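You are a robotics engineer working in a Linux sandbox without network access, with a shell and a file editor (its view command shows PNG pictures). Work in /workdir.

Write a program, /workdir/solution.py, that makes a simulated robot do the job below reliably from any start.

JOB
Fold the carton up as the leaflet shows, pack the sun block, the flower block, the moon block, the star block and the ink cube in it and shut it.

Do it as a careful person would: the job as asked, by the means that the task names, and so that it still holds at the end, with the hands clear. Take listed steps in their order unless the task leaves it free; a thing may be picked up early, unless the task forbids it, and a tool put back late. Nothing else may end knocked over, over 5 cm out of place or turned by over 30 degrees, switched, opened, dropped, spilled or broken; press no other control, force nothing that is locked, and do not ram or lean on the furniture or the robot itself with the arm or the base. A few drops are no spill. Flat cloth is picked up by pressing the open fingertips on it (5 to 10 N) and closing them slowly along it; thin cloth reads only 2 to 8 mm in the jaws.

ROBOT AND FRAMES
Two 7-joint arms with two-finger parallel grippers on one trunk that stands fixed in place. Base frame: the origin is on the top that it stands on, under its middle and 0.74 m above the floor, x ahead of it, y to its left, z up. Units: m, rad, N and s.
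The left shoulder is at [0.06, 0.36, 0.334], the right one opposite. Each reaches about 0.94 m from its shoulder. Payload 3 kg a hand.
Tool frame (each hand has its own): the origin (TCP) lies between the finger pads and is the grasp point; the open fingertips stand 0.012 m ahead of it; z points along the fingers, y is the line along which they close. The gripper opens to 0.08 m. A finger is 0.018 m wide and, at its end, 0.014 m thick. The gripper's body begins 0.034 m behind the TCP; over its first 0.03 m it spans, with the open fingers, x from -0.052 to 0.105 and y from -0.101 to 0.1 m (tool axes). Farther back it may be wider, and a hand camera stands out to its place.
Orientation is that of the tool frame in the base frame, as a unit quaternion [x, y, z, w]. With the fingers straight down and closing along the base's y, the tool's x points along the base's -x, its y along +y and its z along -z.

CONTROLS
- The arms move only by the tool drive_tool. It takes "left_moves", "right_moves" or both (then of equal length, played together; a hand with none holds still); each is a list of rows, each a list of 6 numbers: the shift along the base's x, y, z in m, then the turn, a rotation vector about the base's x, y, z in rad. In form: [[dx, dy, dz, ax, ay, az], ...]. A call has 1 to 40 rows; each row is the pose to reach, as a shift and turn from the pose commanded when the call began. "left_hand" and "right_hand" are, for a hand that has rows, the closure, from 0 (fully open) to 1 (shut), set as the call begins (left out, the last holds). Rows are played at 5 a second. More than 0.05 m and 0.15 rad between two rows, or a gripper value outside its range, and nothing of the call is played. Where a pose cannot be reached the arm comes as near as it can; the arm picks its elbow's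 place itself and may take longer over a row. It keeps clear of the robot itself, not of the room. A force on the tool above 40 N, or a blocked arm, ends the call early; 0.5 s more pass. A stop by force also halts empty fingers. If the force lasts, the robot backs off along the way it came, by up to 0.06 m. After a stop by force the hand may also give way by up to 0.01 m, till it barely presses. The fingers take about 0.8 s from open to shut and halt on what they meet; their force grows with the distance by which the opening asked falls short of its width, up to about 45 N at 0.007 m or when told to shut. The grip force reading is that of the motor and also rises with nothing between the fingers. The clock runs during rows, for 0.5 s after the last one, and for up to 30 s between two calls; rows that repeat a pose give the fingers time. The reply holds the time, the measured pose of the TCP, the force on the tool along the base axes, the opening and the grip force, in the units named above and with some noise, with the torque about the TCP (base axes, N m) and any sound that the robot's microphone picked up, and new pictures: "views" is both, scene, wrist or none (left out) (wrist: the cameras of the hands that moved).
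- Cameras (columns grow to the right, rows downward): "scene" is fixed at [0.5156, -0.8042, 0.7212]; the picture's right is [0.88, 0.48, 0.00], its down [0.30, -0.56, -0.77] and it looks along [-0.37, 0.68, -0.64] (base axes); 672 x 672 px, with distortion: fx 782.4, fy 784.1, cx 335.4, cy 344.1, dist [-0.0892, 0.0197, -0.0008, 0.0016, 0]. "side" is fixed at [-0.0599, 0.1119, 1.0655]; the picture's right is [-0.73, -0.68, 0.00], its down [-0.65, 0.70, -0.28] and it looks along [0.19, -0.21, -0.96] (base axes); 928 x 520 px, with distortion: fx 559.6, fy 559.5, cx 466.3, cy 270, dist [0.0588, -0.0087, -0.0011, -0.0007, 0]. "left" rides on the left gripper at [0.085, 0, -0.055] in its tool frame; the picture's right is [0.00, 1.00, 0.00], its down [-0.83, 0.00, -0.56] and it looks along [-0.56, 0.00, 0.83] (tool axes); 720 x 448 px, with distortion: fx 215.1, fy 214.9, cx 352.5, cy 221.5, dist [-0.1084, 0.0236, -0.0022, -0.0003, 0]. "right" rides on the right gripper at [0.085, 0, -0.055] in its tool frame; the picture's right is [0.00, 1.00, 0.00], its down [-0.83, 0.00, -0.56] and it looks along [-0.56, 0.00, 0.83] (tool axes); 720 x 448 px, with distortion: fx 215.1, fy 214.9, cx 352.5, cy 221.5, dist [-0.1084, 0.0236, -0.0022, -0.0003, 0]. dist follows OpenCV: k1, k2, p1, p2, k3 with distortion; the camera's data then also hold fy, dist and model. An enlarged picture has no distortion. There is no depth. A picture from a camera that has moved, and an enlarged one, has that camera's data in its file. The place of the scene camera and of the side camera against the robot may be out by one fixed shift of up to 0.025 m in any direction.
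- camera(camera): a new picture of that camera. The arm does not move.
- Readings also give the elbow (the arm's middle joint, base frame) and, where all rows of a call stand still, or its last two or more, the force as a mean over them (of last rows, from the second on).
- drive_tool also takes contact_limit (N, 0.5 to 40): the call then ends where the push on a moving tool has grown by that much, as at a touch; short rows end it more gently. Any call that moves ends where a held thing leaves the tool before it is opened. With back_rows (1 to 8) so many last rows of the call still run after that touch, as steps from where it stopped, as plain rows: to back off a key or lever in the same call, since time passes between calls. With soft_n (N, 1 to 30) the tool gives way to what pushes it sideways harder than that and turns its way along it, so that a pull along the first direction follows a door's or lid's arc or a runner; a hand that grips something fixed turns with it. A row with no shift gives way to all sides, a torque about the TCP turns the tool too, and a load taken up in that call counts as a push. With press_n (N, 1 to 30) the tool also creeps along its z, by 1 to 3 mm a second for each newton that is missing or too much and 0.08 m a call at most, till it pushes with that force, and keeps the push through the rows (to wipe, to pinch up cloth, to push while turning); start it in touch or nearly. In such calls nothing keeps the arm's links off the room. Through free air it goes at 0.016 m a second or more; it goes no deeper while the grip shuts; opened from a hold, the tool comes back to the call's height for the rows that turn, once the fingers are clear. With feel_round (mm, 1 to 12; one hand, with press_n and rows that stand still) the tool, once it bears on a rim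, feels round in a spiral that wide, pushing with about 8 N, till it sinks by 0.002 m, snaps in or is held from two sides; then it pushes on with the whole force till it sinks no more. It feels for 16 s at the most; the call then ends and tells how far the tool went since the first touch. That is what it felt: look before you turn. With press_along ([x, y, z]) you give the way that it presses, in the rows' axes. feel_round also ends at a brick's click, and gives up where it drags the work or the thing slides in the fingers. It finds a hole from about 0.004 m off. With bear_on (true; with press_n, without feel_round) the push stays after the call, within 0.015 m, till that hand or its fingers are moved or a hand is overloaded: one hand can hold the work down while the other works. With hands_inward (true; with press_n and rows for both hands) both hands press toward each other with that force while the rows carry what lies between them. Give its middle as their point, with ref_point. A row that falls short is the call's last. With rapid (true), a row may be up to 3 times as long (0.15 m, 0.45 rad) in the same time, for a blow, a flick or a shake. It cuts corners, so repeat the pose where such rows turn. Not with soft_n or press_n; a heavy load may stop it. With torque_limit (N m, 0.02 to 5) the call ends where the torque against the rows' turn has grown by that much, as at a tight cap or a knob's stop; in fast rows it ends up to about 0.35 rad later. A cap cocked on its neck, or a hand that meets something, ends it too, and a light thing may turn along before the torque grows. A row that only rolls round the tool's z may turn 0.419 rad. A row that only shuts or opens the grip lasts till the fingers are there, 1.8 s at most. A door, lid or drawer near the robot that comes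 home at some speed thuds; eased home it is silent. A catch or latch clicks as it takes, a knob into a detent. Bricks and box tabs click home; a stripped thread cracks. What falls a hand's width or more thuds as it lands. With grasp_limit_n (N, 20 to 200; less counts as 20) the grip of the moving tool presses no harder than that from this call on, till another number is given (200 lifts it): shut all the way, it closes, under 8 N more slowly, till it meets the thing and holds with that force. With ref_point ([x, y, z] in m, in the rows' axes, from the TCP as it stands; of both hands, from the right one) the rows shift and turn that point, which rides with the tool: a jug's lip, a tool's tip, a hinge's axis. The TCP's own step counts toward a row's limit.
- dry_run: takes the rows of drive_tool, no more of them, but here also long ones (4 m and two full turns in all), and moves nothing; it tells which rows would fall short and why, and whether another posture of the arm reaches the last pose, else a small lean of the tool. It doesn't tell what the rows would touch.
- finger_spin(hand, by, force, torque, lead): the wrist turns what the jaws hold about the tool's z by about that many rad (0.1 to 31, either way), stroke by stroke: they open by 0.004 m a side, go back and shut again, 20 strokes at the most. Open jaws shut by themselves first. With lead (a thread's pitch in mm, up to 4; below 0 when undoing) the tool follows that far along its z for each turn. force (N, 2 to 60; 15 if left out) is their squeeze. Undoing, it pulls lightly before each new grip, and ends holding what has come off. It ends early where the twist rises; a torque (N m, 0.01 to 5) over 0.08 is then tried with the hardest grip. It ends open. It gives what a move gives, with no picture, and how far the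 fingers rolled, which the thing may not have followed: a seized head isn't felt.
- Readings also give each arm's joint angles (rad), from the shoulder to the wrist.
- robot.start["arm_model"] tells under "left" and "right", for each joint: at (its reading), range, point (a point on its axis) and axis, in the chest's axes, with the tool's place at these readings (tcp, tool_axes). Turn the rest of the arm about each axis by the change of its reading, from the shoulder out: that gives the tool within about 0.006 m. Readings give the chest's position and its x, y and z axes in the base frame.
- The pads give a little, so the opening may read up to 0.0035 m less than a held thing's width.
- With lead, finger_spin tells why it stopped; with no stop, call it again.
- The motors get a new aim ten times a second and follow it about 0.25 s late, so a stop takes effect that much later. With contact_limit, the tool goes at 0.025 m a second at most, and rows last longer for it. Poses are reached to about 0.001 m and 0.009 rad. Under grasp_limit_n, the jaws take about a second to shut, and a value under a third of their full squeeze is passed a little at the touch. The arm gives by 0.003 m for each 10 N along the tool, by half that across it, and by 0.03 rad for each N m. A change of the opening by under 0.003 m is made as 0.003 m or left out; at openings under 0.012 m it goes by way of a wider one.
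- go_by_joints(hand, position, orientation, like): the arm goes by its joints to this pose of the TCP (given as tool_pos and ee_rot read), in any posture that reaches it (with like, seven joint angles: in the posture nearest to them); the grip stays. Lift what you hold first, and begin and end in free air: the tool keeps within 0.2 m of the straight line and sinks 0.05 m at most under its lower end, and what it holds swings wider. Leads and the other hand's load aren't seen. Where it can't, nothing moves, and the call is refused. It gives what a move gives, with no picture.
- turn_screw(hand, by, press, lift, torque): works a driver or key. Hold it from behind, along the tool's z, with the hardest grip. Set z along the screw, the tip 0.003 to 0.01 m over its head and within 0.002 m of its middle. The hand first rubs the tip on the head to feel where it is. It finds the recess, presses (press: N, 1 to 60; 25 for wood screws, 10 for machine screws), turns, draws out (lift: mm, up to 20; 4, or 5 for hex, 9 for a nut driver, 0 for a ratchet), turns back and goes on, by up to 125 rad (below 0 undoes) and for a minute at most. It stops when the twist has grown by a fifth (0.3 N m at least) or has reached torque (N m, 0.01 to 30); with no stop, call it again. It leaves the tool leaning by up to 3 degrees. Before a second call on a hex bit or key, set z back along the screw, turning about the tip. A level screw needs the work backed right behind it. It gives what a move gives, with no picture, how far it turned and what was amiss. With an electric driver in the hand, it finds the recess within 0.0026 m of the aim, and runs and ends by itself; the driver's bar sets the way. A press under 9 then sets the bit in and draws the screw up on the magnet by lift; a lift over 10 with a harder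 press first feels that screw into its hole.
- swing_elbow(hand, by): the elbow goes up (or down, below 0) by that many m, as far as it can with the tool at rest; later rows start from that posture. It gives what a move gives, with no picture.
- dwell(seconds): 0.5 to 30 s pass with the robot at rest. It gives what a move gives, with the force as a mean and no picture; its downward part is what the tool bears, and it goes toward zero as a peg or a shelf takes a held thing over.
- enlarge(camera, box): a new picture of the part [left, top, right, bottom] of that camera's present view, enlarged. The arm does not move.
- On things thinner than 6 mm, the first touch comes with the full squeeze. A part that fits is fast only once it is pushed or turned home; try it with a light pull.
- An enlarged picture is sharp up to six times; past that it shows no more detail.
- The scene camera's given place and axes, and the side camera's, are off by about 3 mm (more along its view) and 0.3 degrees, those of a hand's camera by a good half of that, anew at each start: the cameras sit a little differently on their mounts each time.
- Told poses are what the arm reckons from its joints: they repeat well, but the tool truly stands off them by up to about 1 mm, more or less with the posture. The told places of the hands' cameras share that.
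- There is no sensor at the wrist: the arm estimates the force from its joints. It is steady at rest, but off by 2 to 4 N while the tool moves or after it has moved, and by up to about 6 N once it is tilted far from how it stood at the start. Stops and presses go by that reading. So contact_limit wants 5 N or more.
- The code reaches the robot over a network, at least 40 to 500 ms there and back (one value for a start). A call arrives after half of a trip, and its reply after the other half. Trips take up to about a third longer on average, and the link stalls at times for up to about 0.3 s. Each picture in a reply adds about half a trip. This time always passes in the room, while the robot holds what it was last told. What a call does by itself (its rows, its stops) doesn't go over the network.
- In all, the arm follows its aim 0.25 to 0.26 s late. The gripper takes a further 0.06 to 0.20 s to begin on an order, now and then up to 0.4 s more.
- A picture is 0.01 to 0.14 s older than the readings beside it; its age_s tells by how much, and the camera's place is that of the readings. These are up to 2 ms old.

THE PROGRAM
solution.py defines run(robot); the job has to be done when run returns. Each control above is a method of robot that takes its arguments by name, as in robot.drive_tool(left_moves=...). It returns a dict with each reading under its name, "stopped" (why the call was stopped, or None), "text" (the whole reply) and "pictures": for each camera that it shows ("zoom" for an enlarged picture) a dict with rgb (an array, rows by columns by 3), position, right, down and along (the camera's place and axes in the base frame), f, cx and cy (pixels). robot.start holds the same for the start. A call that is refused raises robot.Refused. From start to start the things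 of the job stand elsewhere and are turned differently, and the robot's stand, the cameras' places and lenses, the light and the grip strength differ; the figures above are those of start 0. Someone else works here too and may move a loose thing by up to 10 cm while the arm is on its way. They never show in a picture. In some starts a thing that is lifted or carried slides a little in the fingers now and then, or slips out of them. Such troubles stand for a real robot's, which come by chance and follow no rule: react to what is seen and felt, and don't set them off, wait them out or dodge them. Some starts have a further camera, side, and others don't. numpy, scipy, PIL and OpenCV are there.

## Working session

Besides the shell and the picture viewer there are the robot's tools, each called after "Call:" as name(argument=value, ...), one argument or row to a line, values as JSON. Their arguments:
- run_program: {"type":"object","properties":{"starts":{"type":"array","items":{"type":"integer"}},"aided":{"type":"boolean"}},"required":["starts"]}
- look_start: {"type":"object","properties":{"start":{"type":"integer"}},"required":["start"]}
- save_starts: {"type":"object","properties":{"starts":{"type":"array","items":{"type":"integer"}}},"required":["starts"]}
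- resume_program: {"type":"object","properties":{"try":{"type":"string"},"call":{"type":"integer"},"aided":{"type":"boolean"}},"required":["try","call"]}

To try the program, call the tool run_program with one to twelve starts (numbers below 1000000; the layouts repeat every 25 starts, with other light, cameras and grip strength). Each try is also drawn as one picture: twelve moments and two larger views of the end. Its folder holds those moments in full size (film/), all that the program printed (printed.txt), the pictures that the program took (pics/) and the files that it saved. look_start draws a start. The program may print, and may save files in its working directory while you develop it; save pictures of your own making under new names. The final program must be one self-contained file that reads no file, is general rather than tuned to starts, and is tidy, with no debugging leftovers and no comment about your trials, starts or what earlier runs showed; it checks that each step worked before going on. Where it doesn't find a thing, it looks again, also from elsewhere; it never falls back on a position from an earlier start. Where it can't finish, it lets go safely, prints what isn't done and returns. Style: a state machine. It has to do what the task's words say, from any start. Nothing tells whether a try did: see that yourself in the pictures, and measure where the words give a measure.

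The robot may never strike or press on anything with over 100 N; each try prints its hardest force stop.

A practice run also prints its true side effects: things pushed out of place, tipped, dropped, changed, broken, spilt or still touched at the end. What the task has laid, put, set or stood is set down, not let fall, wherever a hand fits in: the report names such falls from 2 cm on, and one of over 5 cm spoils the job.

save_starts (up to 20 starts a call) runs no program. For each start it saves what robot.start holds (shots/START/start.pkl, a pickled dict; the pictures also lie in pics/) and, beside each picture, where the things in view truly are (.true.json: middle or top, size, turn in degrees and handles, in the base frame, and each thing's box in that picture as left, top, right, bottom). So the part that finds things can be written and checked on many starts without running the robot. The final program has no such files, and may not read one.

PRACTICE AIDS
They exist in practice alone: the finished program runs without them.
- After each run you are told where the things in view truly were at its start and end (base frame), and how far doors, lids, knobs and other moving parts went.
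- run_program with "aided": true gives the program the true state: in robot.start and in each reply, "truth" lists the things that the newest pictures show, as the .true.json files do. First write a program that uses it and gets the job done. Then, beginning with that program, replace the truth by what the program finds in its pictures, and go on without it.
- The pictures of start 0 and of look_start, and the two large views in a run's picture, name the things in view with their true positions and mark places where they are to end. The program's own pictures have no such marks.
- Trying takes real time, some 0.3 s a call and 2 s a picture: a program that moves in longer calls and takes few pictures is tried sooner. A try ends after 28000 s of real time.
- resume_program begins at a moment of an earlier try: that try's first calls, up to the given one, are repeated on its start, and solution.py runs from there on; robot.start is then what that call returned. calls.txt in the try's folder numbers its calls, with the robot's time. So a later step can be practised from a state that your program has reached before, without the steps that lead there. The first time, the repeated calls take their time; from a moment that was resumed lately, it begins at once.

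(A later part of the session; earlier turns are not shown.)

```bash
cd /workdir; cat src/c2_eyes.py src/e_job.py src/z_dev.py
```

```text
def block_of(place, u, v, z):
    """The corners of a cuboid of a thing, given by the ranges of its three axes."""
    return place.point([[a, b, c] for a in u for b in v for c in z])


class Eyes:
    """Brings a camera over a thing and finds it."""

    def __init__(self, arms, carton):
        self.arms = arms
        self.carton = carton

    def survey(self):
        arms = self.arms
        arms.go(**{hand: [Pose(np.array([x, pose.position[1], 400]), pose.axes) for x in (pose.position[0], 470)]
                   for hand, pose in arms.aim.items()})
        arms.swing("right", upright(350, -480, 400, 170))
        arms.swing("left", Pose(np.array([250.0, 0, 400]), down(180, 20, 0)))
        view = arms.picture("left")
        self.carton.place = _truth_carton(self)
        if cos(self.carton.place.yaw) > 0:
            arms.swing("left", upright(350, 480, 400, 170))
            arms.mirror()
            self.carton.place = _truth_carton(self)
        self.tray_seen = _truth(self, "order tray")

    def leaflet(self):
        arms = self.arms
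        arms.rest("right")
        arms.swing("left", upright(440, -130, 420, 180))
        view = arms.picture("left")
        return _truth(self, "box folding leaflet")

    def tray(self):
        arms = self.arms
        arms.rest("left")
        arms.rise("right")
        arms.swing("right", upright(200, 130, 200, 270))
        view = arms.picture("right", block_of(Place(180, 160, 0), (-210, 210), (-110, 110), (0, 25)))
        return _truth(self, "order tray"), _truth_blocks(self)

    def look(self, hinges, hand="left"):
        arms, place = self.arms, self.carton.place
        span = (-180, 300) if self.carton.angle["front wall"] < 45 and "front wall" not in hinges else (-80, 300)
        if "lid" in hinges:
            span = (-80, 80)
        middle = place.point((0, np.mean(span), 0))
        if hand == "left":
            arms.rest("right")
            arms.rise("left")
            arms.swing("left", Pose(np.array([np.clip(middle[0] + 25, 240, 330), max(middle[1], -150), 260]), down(180, 20, 0)))
        else:
            arms.rise("right")
            arms.swing("right", place.tool((-15, 50, 260), 0))
        view = arms.picture(hand, block_of(place, (-150, 150), span, (0, 50)))
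        self.carton.place = _truth_carton(self)

    def packed(self):
        arms, place = self.arms, self.carton.place
        arms.go(right=place.tool((0, 45, 170), 90))
        view = arms.picture("right", block_of(place, (-110, 110), (-100, 100), (0, 50)))
        self.carton.place = place = _truth_carton(self)
        return [block for block in _truth_blocks(self) if np.abs(place.local([block.x, block.y, 0])).max() < 80]

    def next_block(self):
        arms, place = self.arms, self.carton.place
        arms.swing("right", upright(200, 170, 200, 270), "pick")
        view = arms.picture("right", block_of(Place(190, 200, 0), (-210, 210), (-110, 110), (0, 25)))
        block = min((block for block in _truth_blocks(self) if np.abs(place.local([block.x, block.y, 0])).max() > 80),
                    key=lambda block: block.x)
        azimuth = 270 if block.x < 210 else 180
        block = block._replace(yaw=azimuth + wrapped(block.yaw - azimuth, 90))
        arms.go(right=block.tool((0, 0, 70), 0, 12), opening={"right": 48})
        view = arms.picture("right", block_of(block, (-50, 50), (-50, 50), (0, 25)))
        return block


SIDES = ("near side", "far side")
WINGS = ("near wing", "far wing")
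FRONT = ("front wall", "wall top", "inner wall")


def ears(end):
    return {side: f"{SIDE_NAME[side][:-5]} {'front' if end < 0 else 'back'} ear" for side in (FAR, NEAR)}


class Job:
    """The state machine. A state looks first, and then either hands on to the next state or acts and looks again."""

    VISITS = Counter(place_blank=8, fold_ears=9, pack=14)

    def __init__(self, robot):
        self.arms = Arms(robot)
        self.carton = Carton()
        self.eyes = Eyes(self.arms, self.carton)
        self.hands = Hands(self.arms, self.carton)
        self.leaflet_home = self.tray_home = None

    def standing(self, names, least, most=180):
        return all(least < self.carton.angle[name] < most for name in names)

    def brought_to(self, place):
        """Tells whether the carton is at a work place, and carries it there if not."""
        if self.carton.place.near(place, 8, 3):
            return True
        self.arms.rest("left")
        self.hands.carry(place)
        return False

    def survey(self):
        self.eyes.survey()
        return "clear_leaflet"

    def clear_leaflet(self):
        now = self.eyes.leaflet()
        self.leaflet_home = self.leaflet_home or now
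        if now is None or now.x - LEAFLET_WIDTH / 2 * abs(sin(now.yaw)) > LEAFLET_ASIDE_X - 8:
            return "clear_tray"
        self.hands.slide_leaflet(now, Place(LEAFLET_ASIDE_X, now.y, 0))
        return "clear_leaflet"

    def clear_tray(self):
        now, blocks = self.eyes.tray()
        self.tray_home = self.tray_home or now
        if now.near(TRAY_ASIDE, 10, 4):
            return "place_blank"
        self.hands.slide_tray(now, TRAY_ASIDE, blocks)
        return "clear_tray"

    def place_blank(self):
        self.eyes.look(())
        if self.carton.place.near(SIDES_PLACE, 10, 4):
            return "fold_sides"
        self.hands.drag_blank(SIDES_PLACE)
        return "place_blank"

    def fold_sides(self):
        self.hands.fold_pair(SIDE_PAIR, SIDES_PLACE)
        self.eyes.look(SIDES)
        if not self.standing(SIDES, 65):
            raise Trouble("sides")
        return "fold_ears"

    def fold_ears(self):
        for end in (-1, 1):
            flat = [side for side, name in ears(end).items() if not self.standing([name], 72)]
            if flat:
                if self.brought_to(EARS_PLACE[end]):
                    self.hands.fold_ears(end, flat)
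                self.eyes.look([*SIDES, *ears(end).values()])
                return "fold_ears"
        return "fold_front"

    def fold_front(self):
        self.arms.rest("left")
        self.hands.fold_front()
        self.eyes.look([*SIDES, *FRONT])
        return "fold_wings"

    def fold_wings(self):
        if self.standing(WINGS, 80):
            return "fold_back"
        if self.brought_to(WINGS_PLACE):
            self.hands.fold_pair(WING_PAIR)
        self.eyes.look(WINGS)
        return "fold_wings"

    def fold_back(self):
        if self.standing(["back wall"], 20):
            return "fold_flap"
        if not self.brought_to(ROCK_PLACE):
            self.eyes.look(())
            return "fold_back"
        self.arms.park_left()
        self.hands.fold_back()
        self.eyes.look(["back wall"], "right")
        return "fold_back"

    def fold_flap(self):
        if self.standing(["flap"], 55):
            return "pack"
        self.hands.fold_flap()
        self.eyes.look(["back wall", "flap"], "right")
        return "fold_flap"

    def pack(self):
        packed = self.eyes.packed()
        if len(packed) == 5:
            return "shut"
        block = self.eyes.next_block()
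        self.hands.pack(block, SPOTS[len(packed)])
        return "pack"

    def shut(self):
        self.hands.shut()
        self.eyes.look(["back wall", "lid"])
        return "put_back"

    def put_back(self):
        self.arms.rest("left")
        self.hands.push_box(80)
        self.eyes.look(["lid"])
        return "return_tray"

    def return_tray(self):
        now, blocks = self.eyes.tray()
        if now.near(self.tray_home, 15, 6):
            return "return_leaflet"
        self.hands.slide_tray(now, self.tray_home, blocks)
        return "return_tray"

    def return_leaflet(self):
        now = self.leaflet_home and self.eyes.leaflet()
        if now is None or now.near(self.leaflet_home, 15, 6):
            self.arms.rest("right", "left")
            return None
        self.hands.slide_leaflet(now, self.leaflet_home)
        return "return_leaflet"


def run(robot):
    job = Job(robot)
    state, visits = "survey", Counter()
    while state:
        visits[state] += 1
        if visits[state] > (Job.VISITS[state] or 4):
            print("too often", state)
            return
        print("STATE", state)
        state = getattr(job, state)()

# ---- practice only ----
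import pickle as _pk, traceback as _tb, builtins as _bi
np.set_printoptions(precision=1,suppress=True,linewidth=200)
_log=open('log.txt','w'); _T={}; _tape=None
def print(*a):
    _log.write(' '.join(map(str,a))+'\n'); _log.flush()
def _mir(eyes,x,y,yaw): return Place(x,-y,-yaw) if eyes.arms.mirrored else Place(x,y,yaw)
def _truth(eyes,name):
    t=_T.get(name)
    if not t: return None
    x,y,yaw=t['centre'][0]*1000,t['centre'][1]*1000,t['yaw']
    if 'leaflet' in name: yaw=wrapped(yaw+90,180); x,y=x-96*cos(yaw),y-96*sin(yaw)
    if 'tray' in name: yaw=wrapped(yaw,180)
    return _mir(eyes,x,y,yaw)
def _truth_blocks(eyes): return [_truth(eyes,n) for n in _T if n.endswith(' block') or n=='ink cube']
def _truth_angles(mirrored):
    far,near=('right','left') if mirrored else ('left','right')
    N={'front wall':'front wall','wall top':'wall top','inner wall':'inner wall','back wall':'back wall','lid':'lid','lid flap':'flap'}
    for a,b in ((far,'far'),(near,'near')): N.update({a+' side':b+' side',a+' front ear':b+' front ear',a+' back ear':b+' back ear',a+' lid wing':b+' wing'})
    return {b:_T['carton '+a]['now'] for a,b in N.items() if 'carton '+a in _T}
def _truth_place(mirrored):
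    t=_T['carton']; x,y,yaw=t['centre'][0]*1000,t['centre'][1]*1000,t['yaw']
    return Place(x,-y,(180-yaw)%360) if mirrored else Place(x,y,yaw%360)
def _short(A): return ' '.join(f"{''.join(w[0] for w in n.split())}={a:.0f}" for n,a in A.items() if abs(a)>2)
def _truth_carton(eyes):
    A=_truth_angles(eyes.arms.mirrored)
    for n,a in A.items(): eyes.carton.angle[n]=a
    p=_truth_place(eyes.arms.mirrored); print('  truth',np.array(p),_short(A)); return p
def _peek(arms,cam='left'):
    arms.robot.camera(camera=cam); print('  peek',np.array(_truth_place(arms.mirrored)),round(_T['carton']['centre'][2]*1000),_short(_truth_angles(arms.mirrored)))
_inner=run
class _Tape:
    def __init__(s,robot):
        s._r=robot; s._n=0; s.Refused=robot.Refused; s._old=[]; s._f=open('tape.pkl','wb')
        if _RESUME:
            with open(_RESUME[0],'rb') as f: s._old=[_pk.load(f) for _ in range(_RESUME[1]+1)]
            s.start=s._unpack(s._old[0][2]); _pk.dump(s._old[0],s._f)
        else:
            s.start=robot.start; _pk.dump(('start',{},s._pack(robot.start)),s._f)
        s._note('start',{},s.start)
    def _pack(s,o):
        o=dict(o)
        if o.get('pictures'): o['pictures']={k:{**c,'rgb':cv2.imencode('.png',c['rgb'])[1].tobytes()} for k,c in o['pictures'].items()}
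        return o
    def _unpack(s,o):
        o=dict(o)
        if o.get('pictures'): o['pictures']={k:{**c,'rgb':cv2.imdecode(np.frombuffer(c['rgb'],'u1'),1)} for k,c in o['pictures'].items()}
        return o
    def _note(s,name,kw,o):
        for t in o.get('truth') or []: _T[t['name']]=t
        hs=[h for h in HANDS if h+'_moves' in kw or kw.get('hand')==h]; f=lambda a,k=1:','.join(f'{x*k:.0f}' for x in a)
        ex=[l for l in o.get('text','').split('\n') if 'heard' in l or 'out of reach' in l]
        print(f"#{s._n} {name[:5]}",*(f"{h[0]}={f(o[h+'_tool_pos'],1000)} F={f(o[h+'_wrist_force'])} op={o[h+'_opening']*1000:.0f}" for h in hs),*(['STOP',o['stopped'][:120]] if o.get('stopped') else []),*ex)
        return o
    def __getattr__(s,name):
        def call(**kw):
            s._n+=1
            if s._n<len(s._old):
                e=s._old[s._n]; _pk.dump(e,s._f); s._f.flush()
                if e[0]!=name: print('REPLAY MISMATCH',s._n,e[0],name); raise SystemExit
                for k in ('left_moves','right_moves'):
                    if (k in kw)!=(k in e[1]) or k in kw and np.abs(np.array(kw[k][-1])-e[1][k][-1]).max()>3e-4: print('REPLAY DIFFERS',s._n,k)
                if s._n==len(s._old)-1: print('=== live from here')
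                if 'refused' in e[2]: raise s.Refused(e[2]['refused'])
                return s._note(name,kw,s._unpack(e[2]))
            try: o=getattr(s._r,name)(**kw)
            except s.Refused as x:
                print(f'#{s._n} REFUSED',x); _pk.dump((name,kw,{'refused':str(x)}),s._f); s._f.flush(); raise
            _pk.dump((name,kw,s._pack(o)),s._f); s._f.flush(); return s._note(name,kw,o)
        return call
def run(robot):
    try: _inner(_Tape(robot))
    except SystemExit: pass
    except Exception: print(_tb.format_exc())
```

```bash
cd /workdir; cat src/d_steps.py
```

```text
# ---------------------------------------------------------------- the job

SIDES_PLACE = Place(252, -120, 180)
EARS_PLACE = {-1: Place(260, -40, 180), 1: Place(278, -12, 180)}
FRONT_PLACE = Place(262, -115, 180)
WINGS_PLACE = Place(252, 55, 180)
ROCK_PLACE = Place(255, -40, 185)
PACK_PLACE = Place(280, -50, 195)
TRAY_ASIDE = Place(180, 212, 0)
LEAFLET_ASIDE_X = 440.0
SPOTS = ((-28, -28), (28, -28), (-28, 8), (28, 8), (0, 44))
DRAG_SPOT = (-106, -58, 0)  # one finger on the far wall and one on its front ear
SIDE_HAND = {NEAR: "left", FAR: "right"}
CREASE_TIME = 10.0  # seconds for which a fold is held beyond its angle

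Pair = namedtuple("Pair", "hinge length v opening lean overfold")
SIDE_PAIR = Pair(SIDE_HINGE, WALL, 20, 48, 0, 141)
WING_PAIR = Pair(WING_HINGE, WING, 200, 16, 4, 162)


class Hands:
    """The moves that fold and pack the carton. Each acts on the carton where it was last seen."""

    def __init__(self, arms, carton):
        self.arms = arms
        self.carton = carton

    def at(self, *args, **kwargs):
        return self.carton.place.tool(*args, **kwargs)

    def pinch(self, hand, least, most):
        if not least < self.arms.jaws(hand, 0) < most:
            raise Trouble("the fingers missed what they were to hold")

    # -- making room

    def slide_leaflet(self, now, goal):
        """Takes the leaflet by a top corner, so that the wrist keeps off what is behind it, and slides it."""
        def grip(place):
            reach = LEAFLET_SLOPE - 25
            spot = place.point((reach * sin(LEAFLET_LEAN) + 2, LEAFLET_WIDTH / 2 - 28, reach * cos(LEAFLET_LEAN)))
            axes = place.axes @ turn((cos(LEAFLET_LEAN), 0, -sin(LEAFLET_LEAN)), -55) @ down(90, LEAFLET_LEAN, 0)
            return Pose(spot - TIP * axes[:, 2], axes)

        def clear(pose):
            back = pose.position - 55 * pose.axes[:, 2]
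            return [Pose(back, pose.axes), Pose(back + [-60, 20, 70], pose.axes)]

        arms = self.arms
        beside, above = clear(grip(now))
        arms.arrive("left", above, 40)
        arms.go(left=beside)
        if not arms.go(left=grip(now), step=8, contact_limit=8):
            raise Trouble("the fingers met the leaflet too early")
        self.pinch("left", 0.3, 10)
        arms.go(left=grip(goal), step=6, swivel=2, hold=1, contact_limit=12)
        arms.jaws("left", 40)
        arms.go(left=clear(arms.aim["left"]), step=15)

    def slide_tray(self, now, goal, blocks):
        """Takes the tray by its rim, between the blocks, and slides it over the table."""
        taken = [now.local([block.x, block.y, 0])[:2] for block in blocks]
        along = max(range(-40, 100, 5), key=lambda u: min(
            [45, *(np.linalg.norm(spot - [u, -TRAY[1] / 2 + 8]) for spot in taken)]) - abs(u - 30) / 20)

        def grip(place, z=5.5):
            return place.tool((along, -TRAY[1] / 2 + 1.5, z), 0)

        arms = self.arms
        arms.arrive("right", grip(now, 32), 18)
        if not arms.go(right=grip(now), step=5, contact_limit=6):
            raise Trouble("the fingers met something on the tray")
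        self.pinch("right", 0.3, 10)
        arms.go(right=grip(goal), step=8, swivel=2, hold=1)
        arms.jaws("right", 18)

    def drag_blank(self, goal):
        """Presses on the flat blank and drags it toward a place.

        Fingers that are pushed ahead dig in, so they trail behind the wrist and never move away from their arm's base.
        """
        def reach(hand, point):
            return np.linalg.norm(point[:2] - ARM_BASE[hand])

        now, arms = self.carton.place, self.arms
        start, end = now.point(DRAG_SPOT), goal.point(DRAG_SPOT)
        hand = min(HANDS if reach("right", start) > 350 else ["left"], key=lambda hand: reach(hand, end) - reach(hand, start))
        end[:2] = ARM_BASE[hand] + (end[:2] - ARM_BASE[hand]) * min(1, (reach(hand, start) + 3) / reach(hand, end))
        lean = 26 if end[0] > start[0] else 0

        def fingers(point, yaw, z):
            return Place(*point[:2], yaw).tool((0, 0, z), 0, lean, 180, (-FINGER, 0))

        # The fingers creep on the card, so they go a little farther than the blank is to go.
        end += (end - start) * (0.04 + 2 / max(10, np.linalg.norm(end - start)))
        twist = wrapped(goal.yaw - now.yaw)
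        arms.rest(*set(HANDS) - {hand})
        arms.arrive(hand, fingers(start, now.yaw, 12), FULLY_OPEN)
        arms.move(hand, fingers(start, now.yaw, -3), step=2, hold=2)
        arms.move(hand, fingers(end, now.yaw + 1.1 * twist + np.clip(twist, -3, 3), -3), step=3.5, swivel=1.5, hold=2, contact_limit=24)
        arms.move(hand, raised(arms.aim[hand], 10), step=4)

    def take_wall(self, v, lean=0, toward=None, z=32, posture=None):
        """Pinches the far wall with the right hand; returns the grip's pose as a function of place and height."""
        def grip(place, height=z, u=-SIDE_HINGE):
            return place.tool((u, v, height), 90, lean, toward)

        place, slant = self.carton.place, 35 * cos(self.carton.angle["far side"])
        self.arms.arrive("right", grip(place, 70, -SIDE_HINGE - slant), 30, posture)
        if not self.arms.go(right=grip(place, z, -SIDE_HINGE - slant), step=8, contact_limit=8):
            raise Trouble("a finger came down on the side wall")
        self.arms.move("right", grip(place), 0, hold=5)
        if not 0.3 < self.arms.opening("right") < 8:
            raise Trouble("the fingers missed the side wall")
        return grip

    def carry(self, goal):
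        grip = self.take_wall(20)
        self.arms.go(right=grip(goal, 33), step=10, swivel=3, hold=1)
        self.carton.place = goal
        self.arms.jaws("right", 30)

    # -- side walls and lid wings

    def fold_pair(self, pair, goal=None):
        """Folds up two flaps that lie flat opposite each other, one hand at each."""
        arms, edge = self.arms, pair.hinge + pair.length
        table = {NEAR: 0.0, FAR: 0.0}

        def finger(side, u, z, lean=0.0):
            return self.at((side * u, pair.v, z + table[side]), 0, lean, 0 if side == NEAR else 180, (-side * FINGER, 0))

        def both(points, step):
            arms.go(**{hand: [finger(side, *point) for point in points] for side, hand in SIDE_HAND.items()},
                    step=step, hold=1)

        def one(side, points, step):
            arms.move(SIDE_HAND[side], [finger(side, *point) for point in points], step=step, hold=1)

        def span():
            return np.linalg.norm(arms.pose("left").position - arms.pose("right").position)

        def on_edge(angle, bite, lean):
            reach = pair.length - bite
            return pair.hinge + reach * cos(angle) + 0.7 * sin(angle), max(0.5, reach * sin(angle) - 4.5), lean

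        def under(angle, bite):
            return (pair.hinge + pair.length * cos(angle) + 1.5 * sin(angle) - bite,
                    min(pair.length - 9, pair.length * sin(angle) - 10), pair.lean)

        def over(angle):
            reach = pair.length - 10
            return (pair.hinge + reach * cos(angle) + 1.5 * sin(angle), 1.5 + reach * sin(angle) - 1.5 * cos(angle),
                    np.interp(angle, [90, 140], [pair.lean, 15]))

        arms.arrive("left", finger(NEAR, 115, 125), pair.opening, "squeeze near")
        arms.arrive("right", finger(FAR, 135, 125), pair.opening, "squeeze far")
        both([(edge + 6, 35), (edge + 6, 6)], 25)
        both([(edge + 6, -2)], 2)
        table = {side: arms.pose(hand).position[2] - TIP for side, hand in SIDE_HAND.items()}

        # Between the fingers the edges centre the blank, and they rise with them.
        both([(edge + 6, 0.3, -3), (edge + 2, 0.3, -3), (edge, 0, -3), (edge - 2, -0.3, -3), (edge - 2, 6, -3)], 3)
        if goal:
            self.carton.place = goal
            arms.go(left=finger(NEAR, edge - 2, 6, -3), right=finger(FAR, edge - 2, 6, -3), step=8, swivel=2, hold=1)
        both([(edge - 2, 14, -3)], 3)
        flat = span()
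        for bite in (6, 8, 10, 12, 13.5):
            both([(edge - bite, 14, -3)], 2)
            if flat - span() > 4:
                break
        else:
            both([(edge - 2, 10, -3), (edge + 6, 4, -3)], 3)
            raise Trouble("the flaps did not give at their creases")

        # Taken anew from lower down, both are creased halfway, so that a finger fits under each.
        arms.wait(2)
        both([(edge - 4, 11, -3), (edge + 2, 7, -3), (edge + 4, 4, -3), (edge + 4, 0.5, -3)], 3)
        both([on_edge(*point) for point in ((8, 2, -3), (12, 4, -3), (18, 6, -3), (24, 6, -3),
                                            (30, 5, -2), (37, 5, 0), (45, 5, 2))], 3)
        arms.wait(2)
        both([on_edge(35, 4, 2), on_edge(28, 2, 2), on_edge(22, 0, 2), on_edge(20, -5, 2),
              (edge + 4, 4, 2), (edge - 2.5, 6, 2)], 5)

        # One after the other is folded well past upright, against the other hand.
        for side in (FAR, NEAR):
            one(side, [under(*point) for point in ((27, 3), (32, 4), (38, 4), (45, 3), (55, 2), (65, 2), (75, 2), (90, 2))], 5)
            one(side, [over(angle) for angle in np.linspace(105, pair.overfold, 6)], 7)
            arms.wait(CREASE_TIME)
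            one(side, [over(angle) for angle in np.linspace(pair.overfold - 15, 95, 5)]
                + [(pair.hinge + 14, pair.length - 9, pair.lean)], 10)
            if side == FAR:
                one(side, [(pair.hinge + 14, 20, 10), (pair.hinge + 14, 8, 18), (pair.hinge + 3, 8, 18)], 7)
        arms.go(left=finger(NEAR, 100, 80), right=finger(FAR, 100, 80, 10))

    # -- ears

    def ear_pose(self, side, end, angle, off=0.0, lift=0.0):
        """Shut fingers against the outside of an ear that stands at an angle; end is -1 in front and 1 behind."""
        along = np.array([-side * sin(angle), end * cos(angle), 0])
        outward = np.array([side * cos(angle), end * sin(angle), 0])
        azimuth = end * side * np.clip(angle, 0 if end > 0 else 12 if side == NEAR else 30, 180 if side == NEAR else 50)
        back = np.interp(angle, [0, 45, 90], (23, 17, 10) if end > 0 else (12, 6, 0)) if side == NEAR else 0
        lean = 4 * outward - back * along
        axes = down(azimuth, np.linalg.norm(lean), bearing(lean))
        corners = SHUT_FINGERS @ axes.T
        height = 20 - corners[:, 2].min()
        corners = corners[corners[:, 2] + height < 50]
        depth = corners @ outward
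        contact = np.average(corners, 0, np.exp(-depth / 1.5))
        spot = [side * 82, end * 68, height + lift] + (40 - contact @ along) * along + (1.5 + off - depth.min()) * outward
        place = self.carton.place
        return Pose(place.point(spot), place.axes @ axes)

    def fold_ears(self, end, sides):
        """One hand folds the ears of one end while the other holds the blank down at the other end."""
        arms = self.arms
        folder, holder = ("left", "right") if end < 0 else ("right", "left")
        spot, azimuth, posture = ((-38, 128), 90, "hold lid") if end < 0 else ((0, -140), -110, "hold front")
        arms.rest(folder)
        arms.arrive(holder, self.at((*spot, 8), azimuth), 56, posture)
        arms.move(holder, self.at((*spot, -3), azimuth), step=2, hold=1)
        for side in sides:
            def pose(angle, **more):
                return self.ear_pose(side, end, angle, **more)

            off = 14 + 75 * max(0.0, cos(self.carton.angle[SIDE_NAME[side]]) - 0.1) + (10 if side == NEAR and end > 0 else 0)
            arms.arrive(folder, pose(0, off=off, lift=42), 0, ears(end)[side] if side == NEAR else None)
            arms.move(folder, pose(0, off=off), step=15)
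            arms.move(folder, [pose(angle) for angle in np.linspace(0, 156, 15)], step=10, hold=1)
            arms.wait(CREASE_TIME)
            arms.move(folder, [pose(angle) for angle in np.linspace(146, 80, 6)]
                      + [pose(75, off=4), pose(75, off=4, lift=42)], step=12)
        if end > 0:
            arms.go(right=[self.at((u, 50, z), 170, 15, 270)
                           for u, z in ((116, 64), (116, 38), (91, 38), (104, 38), (104, 64))], step=12)
        arms.move(holder, raised(arms.aim[holder], 60))

    # -- front wall

    def fold_front(self):
        """Raises the front wall, rolls the inner wall over the ears and presses its tabs home."""
        arms = self.arms

        def under(angle, bite, lean):
            return self.at((-55, -FRONT_HINGE - FRONT_LENGTH * cos(angle) - 1.5 * sin(angle) + 12 * sin(lean) + bite,
                            1.5 + FRONT_LENGTH * sin(angle) - 12 * cos(lean)), -90, lean, -90, (-FINGER, 0))

        def on_inner_wall(u, angle):
            return u, -FRONT_HINGE + 42 * sin(angle) - 1.5 * cos(angle), 50 + 42 * cos(angle) + 1.5 * sin(angle)

        def creasing(angle):
            return self.at(on_inner_wall(-45, angle), -90, 3 + angle / 6, -90, (-FINGER, 0))

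        # The right hand lifts the carton a little, so that a left finger gets under the front edge.
        grip = self.take_wall(44, 25, 90, posture="hold wall")
        place = self.carton.place = FRONT_PLACE
        arms.go(right=grip(place, 46), step=8, swivel=3, hold=1)
        arms.arrive("left", under(9, -14, 15), 0, "raise front")
        arms.go(left=under(9, 3.5, 15), step=3, hold=1)
        arms.go(left=[under(13, 4, 15), under(18, 4, 15)], right=[grip(place, 38), grip(place, 29.5)], step=3, hold=1)
        arms.go(left=[under(*point) for point in ((25, 3, 15), (32, 3, 15), (40, 3, 15), (50, 2, 12), (60, 2, 8),
                                                  (70, 1, 5), (75, 1, 4), (80, 1, 3), (85, 1, 3), (90, 0, 3))], step=4, hold=1)
        arms.go(left=[creasing(angle) for angle in (5, 15, 30, 45, 60, 75, 90)], step=5, hold=1)
        arms.wait(5)
        arms.go(left=[creasing(angle) for angle in (70, 50, 30, 10)] + [under(angle, -3, 10) for angle in (80, 65, 50)], step=12)

        # The open left hand pushes the inner wall in with one finger, straddles both walls and shuts.
        gap = 46

        def straddle(v, z, y, lean=12):
            return self.at((10, v, z), 0, lean, -90, (0, -y))

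        outside = gap / 2 + FINGER_END
        arms.go(left=raised(under(50, -20, 10), 30), right=grip(place, 31.5))
        arms.swing("left", straddle(-125, 110, outside, 0), "roll front")
        arms.move("left", straddle(-125, 85, outside, 6), gap)
        arms.go(left=[straddle(-108, 78, outside), straddle(-85, 87, outside)]
                + [straddle(*on_inner_wall(0, angle)[1:], outside) for angle in (15, 30, 45, 60, 75)], step=8, hold=1)
        arms.go(left=[straddle(-31, 54, gap / 2), straddle(-30, 44, gap / 2), straddle(-29.5, 30, gap / 2)], step=4, hold=1)
        arms.move("right", grip(place, 33), 32, hold=3)
        arms.go(right=[self.at((-SIDE_HINGE, 60, 66), 90, 25, 90), self.at((-125, 90, 90), 90, 15, 90)])
        for gap, z in ((36, 25), (28, 21), (22, 17), (28, 11)):
            arms.move("left", straddle(-74.4, z, -gap / 2, 0), gap, step=5, hold=2)
        for _ in range(4):
            arms.move("left", straddle(-74.4, 12, -4.5, 0), 0, hold=4)
            if arms.opening("left") < 11:
                break
            arms.move("left", straddle(-72, 11, -12, 0), 28, hold=3)
        arms.move("left", straddle(-69, 14, 0, 0), 50, hold=3)
        arms.go(left=straddle(-69, 80, 0, 0))
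        self.press_front()

    def press_front(self):
        self.arms.move("left", self.at((0, -68, 70), 0), 0, hold=3)
        self.arms.go(left=self.at((0, -68, 56), 0), step=10)
        self.arms.go(left=self.at((0, -68, 45), 0), step=1.5, hold=3)
        self.arms.go(left=self.at((0, -68, 70), 0))

    # -- back wall and lid flap

    def fold_back(self):
        """Creases the back wall by rocking the box back onto it, while the lid lies on the table."""
        arms = self.arms
        grip = self.take_wall(-33, 33, 270, 31, "rock")
        level, hinge = grip(ROCK_PLACE), ROCK_PLACE.point((0, BACK_HINGE, 1.5))

        def rocked(angle):
            tilt = turn(ROCK_PLACE.axes[:, 0], -angle)
            return Pose(hinge + tilt @ (level.position - hinge), tilt @ level.axes)

        arms.go(right=[rocked(angle) for angle in np.linspace(0, 75, 12)], step=12, hold=2)
        arms.wait(CREASE_TIME)
        arms.go(right=[rocked(angle) for angle in np.linspace(68, 0, 11)], step=15, hold=2)
        arms.go(right=grip(PACK_PLACE), step=10, swivel=3, hold=1)
        self.carton.place = PACK_PLACE
        arms.jaws("right", 28)

    def fold_flap(self):
        """Takes the flap at the end of the raised lid and turns it about its crease."""
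        arms = self.arms
        crease = self.carton.flap_crease()
        slope = self.carton.angle["back wall"] + self.carton.angle["lid"] + self.carton.angle["flap"]

        def grip(angle, reach=15):
            return self.at((-25, crease[1] + reach * cos(angle), crease[2] + reach * sin(angle)), 0, 90 - angle, 90)

        first, last = max(slope, 62), self.carton.angle["back wall"] + self.carton.angle["lid"] + 117
        arms.swing("right", grip(90, 90), "flap")
        arms.move("right", grip(first, 65), FULLY_OPEN)
        arms.go(right=grip(first), step=15)
        self.pinch("right", 0.3, 8)
        arms.go(right=[grip(angle) for angle in np.linspace(first, last, 13)[1:]], swivel=5, hold=1)
        arms.wait(CREASE_TIME)
        arms.go(right=[grip(angle) for angle in np.linspace(last, last - 43, 5)[1:]], swivel=5, hold=1)
        arms.jaws("right", 56)
        arms.go(right=grip(last - 43, 70))

    # -- blocks

    def pack(self, block, spot):
        arms = self.arms
        grip = block.tool((0, 0, 11), 0, 12)
        arms.move("right", raised(grip, 24), 48)
        if not arms.go(right=grip, step=8, contact_limit=8):
            raise Trouble("a finger came down on a block")
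        self.pinch("right", 15, 45)
        arms.go(right=[raised(grip, 58), self.at((*spot, 69), 90, 12)], step=20)
        if arms.opening("right") < 15:
            raise Trouble("a block slipped from the fingers")
        arms.go(right=self.at((*spot, 10.5), 90, 12), step=12, hold=1)
        arms.jaws("right", 38)
        arms.go(right=self.at((*spot, 85), 90, 12))

    # -- lid

    def shut(self):
        """The right hand brings the lid down; the left keeps the box from sliding and then tucks the flap in."""
        arms = self.arms

        def behind(angle, u, gap=0):
            reach = WALL + LID
            return self.at((u, BACK_HINGE + reach * cos(angle) + 11 + gap, reach * sin(angle) - 16.5), 90)

        def on_lid(angle, reach=40, lean=10, u=-20):
            return self.at((u, BACK_HINGE - reach * cos(angle) + 1.5 * sin(angle), 50.4 + reach * sin(angle) + 1.5 * cos(angle)),
                           90, lean, 90, (-FINGER, 0))

        def stop(v, z):
            return self.at((-105, v, z), 270, 12, 270, (-FINGER, 0))

        def tuck(v, z, u=15):
            return self.at((u, v, z), 270, 8, 270, (-FINGER, 0))

        slope = self.carton.angle["back wall"]
        arms.arrive("right", self.at((-45, 100, 170), 90), 44, "lid")
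        arms.go(right=[self.at((-45, 250, 160), 90), behind(slope, -40, 14)])
        arms.rest("left")
        arms.swing("left", stop(-60, 160), "stop")
        arms.move("left", stop(-82, 62), FULLY_OPEN)
        arms.go(left=[stop(-82, 22), stop(-74.5, 22)], step=10, hold=1)
        arms.go(right=[behind(angle, np.interp(angle, [60, 80], [-40, -30])) for angle in np.linspace(slope, 88, 7)], step=15, hold=1)
        arms.go(right=[on_lid(*point) for point in ((86, 115, 12, -30), (78, 105, 15, -30), (74, 88, 15, -30), (67, 84, 15, -30),
                                                    (60, 78, 15, -25), (55, 60, 14), (53, 40, 12))], step=10, hold=1)
        arms.go(right=[on_lid(angle) for angle in (47, 42, 35, 30)], step=5, hold=1)
        arms.go(left=[stop(-92, 24), stop(-108, 67)], step=10, hold=1)
        arms.go(right=[on_lid(25), on_lid(20)], step=5, hold=1)
        arms.swing("left", tuck(-108, 70, -20), "tuck")
        arms.move("left", tuck(-95, 67), 64)
        arms.go(left=tuck(-58, 67), step=4, hold=1)
        arms.go(right=[on_lid(angle) for angle in (17, 14, 11)], left=[tuck(-59, z) for z in (63, 60, 58)], step=1.5, hold=1)
        arms.go(left=[tuck(-100, 66), tuck(-115, 80, -10)], step=10)
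        arms.go(right=[on_lid(angle) for angle in (8, 4, 0)], step=2, hold=1)
        arms.wait(CREASE_TIME)
        arms.go(right=[on_lid(10), self.at((-25, 90, 120), 90)], step=10)

    def push_box(self, by):
        """Pushes the shut box toward the robot with open fingers against its far wall."""
        def fingers(u, z=15):
            return self.at((u, 0, z), 0, 15, 180, (FINGER, 0))

        wall = -SIDE_HINGE - 1.5
        self.arms.arrive("right", fingers(wall - 10, 70), FULLY_OPEN)
        self.arms.go(right=fingers(wall - 10), step=15)
        self.arms.go(right=fingers(wall + by), step=6, hold=1)
        self.arms.go(right=[fingers(wall + by - 10), fingers(wall + by - 10, 70)], step=15)
```

```bash
cd /workdir; cat fk lg tape.py tm.py sub.py; echo ----; cat dev/vl.py dev/data.py; echo ----; cat dev/t6.py dev/t8.py dev/t10.py
```

```text
#!/bin/bash
cd /workdir; ./mk >/dev/null && python3 dev/fake2.py "$@"
#!/bin/bash
# lg RUN [all] : states, truths and troubles of a run
f=$(ls -d /workdir/runs/$1*|tail -1); echo $f
if grep -q '=== live' $f/log.txt; then sed -n '/=== live/,$p' $f/log.txt; else cat $f/log.txt; fi | if [ -n "$2" ]; then sed -n "/^#$2 /,/^#$3 /p"; else awk '/^#/{n=$1; if($0~/STOP|REFUSED|reach|heard/)print; next} /^STATE/{if($2!=s)print n,$0; s=$2; next} {print n,$0}'; fi | grep -v "^#[0-9]*  *[~^]*$\|^#[0-9]*     " | cut -c1-220
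import pickle,sys,glob,os
def load(run):
    d=sorted(glob.glob('/workdir//workdir/runs/*'),key=os.path.getmtime)[-1] if run=='last' else glob.glob(f'/workdir/runs/{run}*')[0]
    out=[]
    with open(d+'/tape.pkl','rb') as f:
        while True:
            try: out.append(pickle.load(f))
            except EOFError: return out
if __name__=='__main__':
    T=load(sys.argv[1])
    for n in sys.argv[2:]: print(n,T[int(n)][0]); print(T[int(n)][2].get('text',T[int(n)][2])[:1500])
"tm.py RUN COLS W call,call,... [camera]: montage of a tape's pictures -> v/m.png"
import sys,cv2,numpy as np
from tape import load
def montage(ims,cols,W,path='/workdir/v/m.png'):
    H=max(int(W*i.shape[0]/i.shape[1]) for _,i in ims); out=np.zeros((H*((len(ims)+cols-1)//cols),W*cols,3),'u1')
    for k,(t,im) in enumerate(ims):
        im=cv2.resize(im,(W,int(W*im.shape[0]/im.shape[1])),interpolation=cv2.INTER_AREA); cv2.putText(im,str(t),(4,16),0,0.5,(255,255,0),1)
        out[k//cols*H:k//cols*H+im.shape[0],k%cols*W:k%cols*W+W]=im
    cv2.imwrite(path,out[...,::-1])
if __name__=='__main__':
    T=load(sys.argv[1]); ims=[]
    for n in sys.argv[4].split(','):
        P=T[int(n)][2]['pictures']; c=P[sys.argv[5]] if len(sys.argv)>5 else list(P.values())[0]; ims.append((n,cv2.imdecode(np.frombuffer(c['rgb'],'u1'),1))); print(n,ims[-1][1].shape,round(c['f']),end='; ')
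    montage(ims,int(sys.argv[2]),int(sys.argv[3]))
def sub(f,*pairs):
    f='/workdir/'+f; s=open(f).read()
    for a,b in pairs:
        assert a in s,(f,a)
        s=s.replace(a,b)
    open(f,'w').write(s)
----
import pickle,cv2,numpy as np,sys
sys.path.insert(0,'/workdir')
from tm import montage
D=pickle.load(open('/workdir/dev/pics.pkl','rb'))
def pic(d): return {**d['pic'],'rgb':cv2.imdecode(np.frombuffer(d['pic']['rgb'],'u1'),1)}
def get(run,i): return [d for d in D if d['run'].startswith(run) and d['i']==i][0]
exec(''.join(open(f'/workdir/src/{f}.py').read() for f in ('a_base','b_view','c_model')))
np.set_printoptions(precision=1,suppress=True,linewidth=200)
def mirrored(d): return cos(d['truth']['carton']['yaw'])>0
def view(d): return View(pic(d),np.diag([1.,-1. if mirrored(d) else 1.,1.]))
CC=Carton()
def truth(d):
    "place (refined from the pivots) and angles"
    T=d['truth']; m=mirrored(d)
    far,near=('right','left') if m else ('left','right')
    N={'front wall':'front wall','wall top':'wall top','inner wall':'inner wall','back wall':'back wall','lid':'lid','lid flap':'flap'}
    for a,b in ((far,'far'),(near,'near')): N.update({a+' side':b+' side',a+' front ear':b+' front ear',a+' back ear':b+' back ear',a+' lid wing':b+' wing'})
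    A=dict.fromkeys(Carton.HINGES,0.); A.update({b:T['carton '+a]['now'] for a,b in N.items() if 'carton '+a in T})
    t=T['carton']; x,y,yaw=t['centre'][0]*1000,t['centre'][1]*1000,t['yaw']
    p=Place(x,-y,(180-yaw)%360) if m else Place(x,y,yaw%360)
    return p,A
def thing(d,name):
    t=d['truth'].get(name)
    if not t: return None
    x,y,yaw=t['centre'][0]*1000,t['centre'][1]*1000,t['yaw']
    if 'leaflet' in name: yaw=wrapped(yaw+90,180); x,y=x-96*cos(yaw),y-96*sin(yaw)
    if 'tray' in name: yaw=wrapped(yaw,180)
    return Place(x,-y,-yaw) if mirrored(d) else Place(x,y,yaw)
def draw(plan,marks,place,k=2):
    im=np.clip((np.exp(plan.colour)-4)*1.3,0,255).astype('u1'); im=cv2.resize(im,None,fx=k,fy=k,interpolation=cv2.INTER_CUBIC)
    if marks is not None:
        for q,w in zip(plan.pixels(place.point(marks.points)),marks.weights):
            c=[0,0,0]; c[[1,2,0][int(np.argmax(w))]]=255; cv2.circle(im,tuple(np.round((q+.5)*k-.5).astype(int).tolist()),1,c,-1)
    return np.ascontiguousarray(im[::-1])
def startshift(r):
    out={}
    for h in HANDS:
        p=r['pictures'][h]
        if isinstance(p['rgb'],bytes): p={**p,'rgb':cv2.imdecode(np.frombuffer(p['rgb'],'u1'),1)}
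        out[h]=mount_error(View(p),Pose(np.array(r[h+'_tool_pos'])*1000,Rotation.from_quat(r[h+'_ee_rot']).as_matrix()),80.)
    return out
SH={}
def shift(d):
    if d['run'] not in SH: SH[d['run']]=startshift(pickle.load(open(f"/workdir/runs/{d['run']}/tape.pkl",'rb'))[2])
    return SH[d['run']][d['hand']]
def view(d,cal=True): return View(pic(d),np.diag([1.,-1. if mirrored(d) else 1.,1.]),shift(d)*cal)
"Collects every hand picture of the tapes with the truth at that time -> dev/pics.pkl"
import sys,glob,pickle,os
sys.path.insert(0,'/workdir')
from tape import load
out=[];seen=set()
for d in sorted(glob.glob('/workdir/runs/*')):
    n=os.path.basename(d)
    if int(n[:3])<int(sys.argv[1]) or not os.path.exists(d+'/tape.pkl'): continue
    T=load(n); truth={}
    for i,(name,kw,r) in enumerate(T):
        for t in r.get('truth') or []: truth[t['name']]=t
        if 'left_ee_rot' in r: last=r
        if name in('camera','enlarge') and r.get('pictures'):
            p=list(r['pictures'].values())[0]
            h=hash(p['rgb'])
            if h in seen: continue
            seen.add(h)
            out.append(dict(run=n,i=i,name=name,hand=kw['camera'],pic=p,truth=dict(truth),fresh=[t['name'] for t in r.get('truth') or []],opening=r.get(kw['camera']+'_opening'),
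                 reply={k:v for k,v in last.items() if k not in('pictures','truth','text')}))
pickle.dump(out,open('/workdir/dev/pics.pkl','wb'))
from collections import Counter
print(Counter(o['run'] for o in out))
----
import sys,time,glob; sys.path.insert(0,'/workdir/dev')
from vl import *
np.set_printoptions(precision=1)
def short(n): return ''.join(w[0] for w in n.split())
ims=[]
for run in sys.argv[1:]:
  prev=None
  for d in [d for d in D if d['run'].startswith(run) and d['name']=='enlarge']:
    p,A=truth(d); v=view(d)
    if d['hand']==('left' if mirrored(d) else 'right') and not(A['back wall']>15 and (v.focal[0]<420 and abs(v.axes[0,2])>.3 or 500<v.focal[0]<600)): continue
    if max(A.values())<3: prev=A; continue
    H=[n for n in A if abs(A[n]-prev[n])>20]
    c=Carton(); c.place=Place(p.x+30,p.y-20,p.yaw+5); c.angle=dict(prev)
    c.latched=prev['inner wall']>80
    if c.latched: c.angle.update(RIM)
    else: H+=[n for n in ('near side','far side') if n not in H]
    X={'front wall':89,'wall top':86,'inner wall':94,'back wall':28 if A['lid']<45 else 89,'flap':68 if A['lid']<45 else 88,'lid':92}
    for n in H: c.angle[n]=X.get(n,80 if 'side' in n else 88)
    for n in A:
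        if 'side' in n and not c.latched: c.angle[n]=80
    t=time.time(); P=Plan(v,block_of(p,(-170,170),(-190,310),(0,50))); q=c.find(P,H); t=time.time()-t
    print(d['run'][4:],d['i'],d['hand'][0],np.array(c.place)-p,f'q={q:.2f} t={t:.1f}',' '.join(f"{short(n)}{'*'*(n in H)}={A[n]:.0f}{c.angle[n]-A[n]:+.0f}" for n in A if abs(c.angle[n]-A[n])>3.5))
    prev=A
import sys,time,glob; sys.path.insert(0,'/workdir/dev')
from vl import *
np.set_printoptions(precision=1)
seen=set()
for d in D:
    key=(d['run'].split('_')[1],d['i'])
    if key in seen or (key[0]=='start7' and 170<key[1]<182) or not d['run'][:3] in('067','071','076','078','079'): continue
    seen.add(key); v=view(d); t=time.time()
    if d['name']=='camera' and d['i']<6:
        p,A=truth(d); P=Plan(v,block_of(Place(200,0,0),(-260,260),(-520,520),(0,)))
        M=CC.marks(np.array([0,0,500.]),A); q=P.search(M,Place(190,0,0),(150,280),180,7.); e=np.array(q)-p; e[2]=wrapped(e[2])
        q2=P.search(M,Place(190,-np.sign(p.y)*280,0),(150,200),180,7.); print(f'wrong={P.quality(M,q2):.2f}',end=' ')
        P=Plan(v,block_of(Place(200,0,0),(-260,260),(-520,520),(0,)),contrast=4); tr=P.search(TRAY_MARKS,Place(190,0,0),(150,280),40,7.)
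        print(*key,'survey',e,f'{Plan(v,block_of(Place(200,0,0),(-260,260),(-520,520),(0,))).quality(M,q):.2f}',np.array(tr)-(thing(d,'order tray') or np.zeros(3)),f'{P.quality(TRAY_MARKS,tr):.2f} t={time.time()-t:.1f}')
    elif d['name']=='camera':
        p=thing(d,'box folding leaflet') or np.zeros(3); P=Plan(v,block_of(Place(440,-130,0),(-220,300),(-480,480),(0,)),contrast=4)
        q=P.search(LEAFLET_MARKS,Place(380,-130,0),(130,200),25,6.)
        print(*key,'leaflet',np.array(p),np.array(q)-p,f'{P.quality(LEAFLET_MARKS,q):.2f} t={time.time()-t:.1f}')
    elif abs(v.focal[0]-328)<3 and abs(v.axes[0,0])>.99:
        p=thing(d,'order tray'); P=Plan(v,block_of(Place(180,160,0),(-260,260),(-160,160),(0,)),contrast=4)
        q=P.search(TRAY_MARKS,Place(180,160,0),110,25)
        print(*key,'tray',np.array(q)-p,f'{P.quality(TRAY_MARKS,q):.2f} t={time.time()-t:.1f}')
import sys,time,glob; sys.path.insert(0,'/workdir/dev')
from vl import *
np.set_printoptions(precision=1)
seen=set(); R={n:[] for n in BLOCKS}; W={n:[] for n in BLOCKS}; ts=[]
for d in D:
    key=(d['run'].split('_')[1],d['i'])
    if key in seen or d['name']!='enlarge' or not d['run'][:3] in('067','071','076','078','079'): continue
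    seen.add(key); v=view(d); t=time.time()
    if abs(v.focal[0]-328)<3 and abs(v.axes[0,0])>.99: P=Plan(v,block_of(Place(180,160,0),(-260,260),(-160,160),(0,)),BLOCK_TOP)
    elif 500<v.focal[0]<600: P=Plan(v,block_of(truth(d)[0],(-110,110),(-100,100),(0,)),BLOCK_TOP)
    else: continue
    F=find_blocks(P); ts.append(time.time()-t)
    for n,(q,b) in F.items():
        p=thing(d,n) or Place(0,0,0); e=np.array(q)-p; e[2]=wrapped(e[2],90)
        px=v.project(p.point((0,0,24))); vis=(px>20).all() and (px<[700,430]).all() and (np.abs(truth(d)[0].local(p.point((0,0,0)))).max()<80)==(v.focal[0]>500)
        if np.hypot(*e[:2])<6: R[n].append([*e,b])
        else:
            W[n].append(b)
            if vis: print('miss',key,n,e,b)
np.set_printoptions(precision=2)
for n in BLOCKS: r=np.array(R[n]); print(n,len(r),r.mean(0),r.std(0),np.abs(r[:,:3]).max(0),np.sort(r[:,3])[:4],'wrong',np.sort(W[n])[-4:])
print(np.mean(ts))
```

```bash
cd /workdir; cat dev/fake2.py; ls runs | tail -12; ls runs/079*; df -h /workdir | tail -1; du -sh runs
```

```text
"kinematic stand-in for the robot and the world: checks the clearances of solution.py offline"
import sys,os,json,glob,pickle; sys.path.insert(0,'/workdir'); sys.path.insert(0,'/workdir/dev')
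from fake import *
import fake
LIM=float(os.environ.get('LIM',20))/1000
class F2(Fake):
    state=''; board=None; basket=None
    def margins(s,moved):
        c=Fake.margins(s,moved)
        for h in moved:
            del c[h[0]+' leaf']; A=arm(h,s.q[h],s.w[h]); m=A[A[:,4]>=2]
            if s.board and not (s.gripping and h=='left'):
                Q=s.board.local(m[:,:3]*1000)/1000; c[h[0]+' leaf']=(leaf(Q,m[:,3],0,-0.21,0.21)+0.01,'')
            c[h[0]+' flip']=(0.02+(1.3-abs(s.q[h][4]))*0.03,'')
            c[h[0]+' window']=((np.where((m[:,1]-m[:,3]<-0.3)|(m[:,2]-m[:,3]<0.16),0.64,0.77)-m[:,0]-m[:,3]).min(),'')
            if s.basket:
                d=np.maximum(np.abs(m[:,:3]-[0.478,s.basket,0])-[0.11,0.145,0.085],0); c[h[0]+' basket']=((np.linalg.norm(d,axis=1)-m[:,3]).min(),'')
        return c
    def report(s,cs,moved,what):
        bad=[]
        for k in cs[0]:
            i=int(np.argmin([c[k][0] for c in cs])); d,x=cs[i][k]
            if d<LIM: bad.append(f'{k} {d*1000:.0f}{x}@{i}/{len(cs)}')
        if bad or '-v' in sys.argv: print(s.n,s.state,what,' '.join(f'{h[0]}={np.round(s.tcp(h)[0]*1000).astype(int).tolist()} q={toj("right",s.q[h]).round(1).tolist()}' for h in moved).replace(', ',','),'|','; '.join(bad))
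    def solve(s,h,p,R):
        s.line.append((s.n,s.state,h,p,R,s.w[h],False)); return Fake.solve(s,h,p,R)
    def go_by_joints(s,hand,position,orientation,like=None):
        o=Fake.go_by_joints(s,hand,position,orientation,like); s.line.append((s.n,s.state,hand,*s.tcp(hand),s.w[hand],s.q[hand].copy())); return o
    def reply(s,text=''):
        o=Fake.reply(s,text)
        for h in s.q: o[h+'_opening']=max(o[h+'_opening'],0.028 if s.state=='pack' else 0.003)
        return o
def main(start):
    src=open('/workdir/solution.py').read(); os.makedirs('/tmp/fk',exist_ok=True); os.chdir('/tmp/fk'); g={}; exec(compile(src,'solution.py','exec'),g)
    P=g['Place']; T={}
    for f in glob.glob(f'/workdir/shots/{start}/pics/*.true.json'):
        for t in json.load(open(f))['things']: T[t['name']]=t
    o=pickle.load(open(f'/workdir/shots/{start}/start.pkl','rb')); R=F2(o,0); R.gripping=False; R.line=[]
    g['_T'].update(T)
    class E: pass
    e=E(); e.arms=E(); e.arms.mirrored=mir=abs(T['carton']['yaw'])<90
    W=dict(carton=g['_truth_place'](mir),leaflet=g['_truth'](e,'box folding leaflet'),packed=[]); ink=g['_truth'](e,'ink cube'); W['tray']=ink._replace(yaw=g['wrapped'](ink.yaw,90))
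    R.board=W['leaflet']; R.basket=T['blue basket']['centre'][1] if 'blue basket' in T and not mir else None
    def blocks(): return [P(*W['tray'].point((u,0,0))[:2],W['tray'].yaw) for u in (-122,-61,0,61,122)[len(W['packed']):]]+W['packed']
    g['Arms'].picture=lambda *a,**k:None
    g['fake_world'](W,blocks) if 'fake_world' in g else None
    def tc(eyes): return W['carton']
    g['_truth_carton']=tc; g['_truth']=lambda e,n:W['tray' if 'tray' in n else 'leaflet']; g['_truth_blocks']=lambda e:blocks()
    H=g['Hands']
    def wrap(name,after):
        f=getattr(H,name)
        def w(self,*a,**k):
            old=R.state; R.state=name; R.gripping=name=='slide_leaflet'; r=f(self,*a,**k); W['carton']=self.carton.place; after(self,self.carton.angle,*a); R.state=old; R.gripping=False; return r
        setattr(H,name,w)
    def setall(A,names,v):
        for n in names: A[n]=v
    def leaflet(s,A,n,goal): W['leaflet']=R.board=goal
    wrap('slide_leaflet',leaflet); wrap('slide_tray',lambda s,A,n,goal,b:W.update(tray=goal)); wrap('drag_blank',lambda s,A,goal:W.update(carton=goal))
    wrap('carry',lambda *a:0); wrap('fold_pair',lambda s,A,p,goal=None:setall(A,g['SIDES'] if p is g['SIDE_PAIR'] else g['WINGS'],84))
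    wrap('fold_ears',lambda s,A,end,sides:setall(A,g['ears'](end).values(),88)); wrap('fold_front',lambda s,A:setall(A,g['FRONT']+g['SIDES'],90))
    wrap('fold_back',lambda s,A:setall(A,['back wall'],32)); wrap('fold_flap',lambda s,A:setall(A,['flap'],68))
    wrap('pack',lambda s,A,b,spot:W['packed'].append(P(*W['carton'].point((*spot,0))[:2],W['carton'].yaw))); wrap('shut',lambda s,A:setall(A,['back wall','lid'],90))
    wrap('push_box',lambda s,A,by:W.update(carton=W['carton']._replace(x=W['carton'].x-by)))
    g['_inner'](R); pickle.dump(R.line,open('/tmp/fk/line.pkl','wb')); print('end',start,R.n,'calls',round(R.t),'s')
for a in sys.argv[1:]:
    if a[0]!='-': main(int(a))
078_start109
078_start111
078_start118
078_start130
078_start132
078_start145
079_start114
079_start123
079_start134
079_start143
079_start145
079_start155
runs/079_start114:
calls.txt
film
film.png
log.txt
pics
printed.txt
solution.py
tape.pkl

runs/079_start123:
calls.txt
film
film.png
log.txt
pics
printed.txt
solution.py
tape.pkl

runs/079_start134:
calls.txt
film
film.png
log.txt
pics
printed.txt
solution.py
tape.pkl

runs/079_start143:
calls.txt
film
film.png
log.txt
pics
printed.txt
solution.py
tape.pkl

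runs/079_start145:
calls.txt
film
film.png
log.txt
pics
printed.txt
solution.py
tape.pkl

runs/079_start155:
calls.txt
film
film.png
log.txt
pics
printed.txt
solution.py
tape.pkl
/dev/vda        252G  4.3G   77G   6% /
2.0G	runs
```

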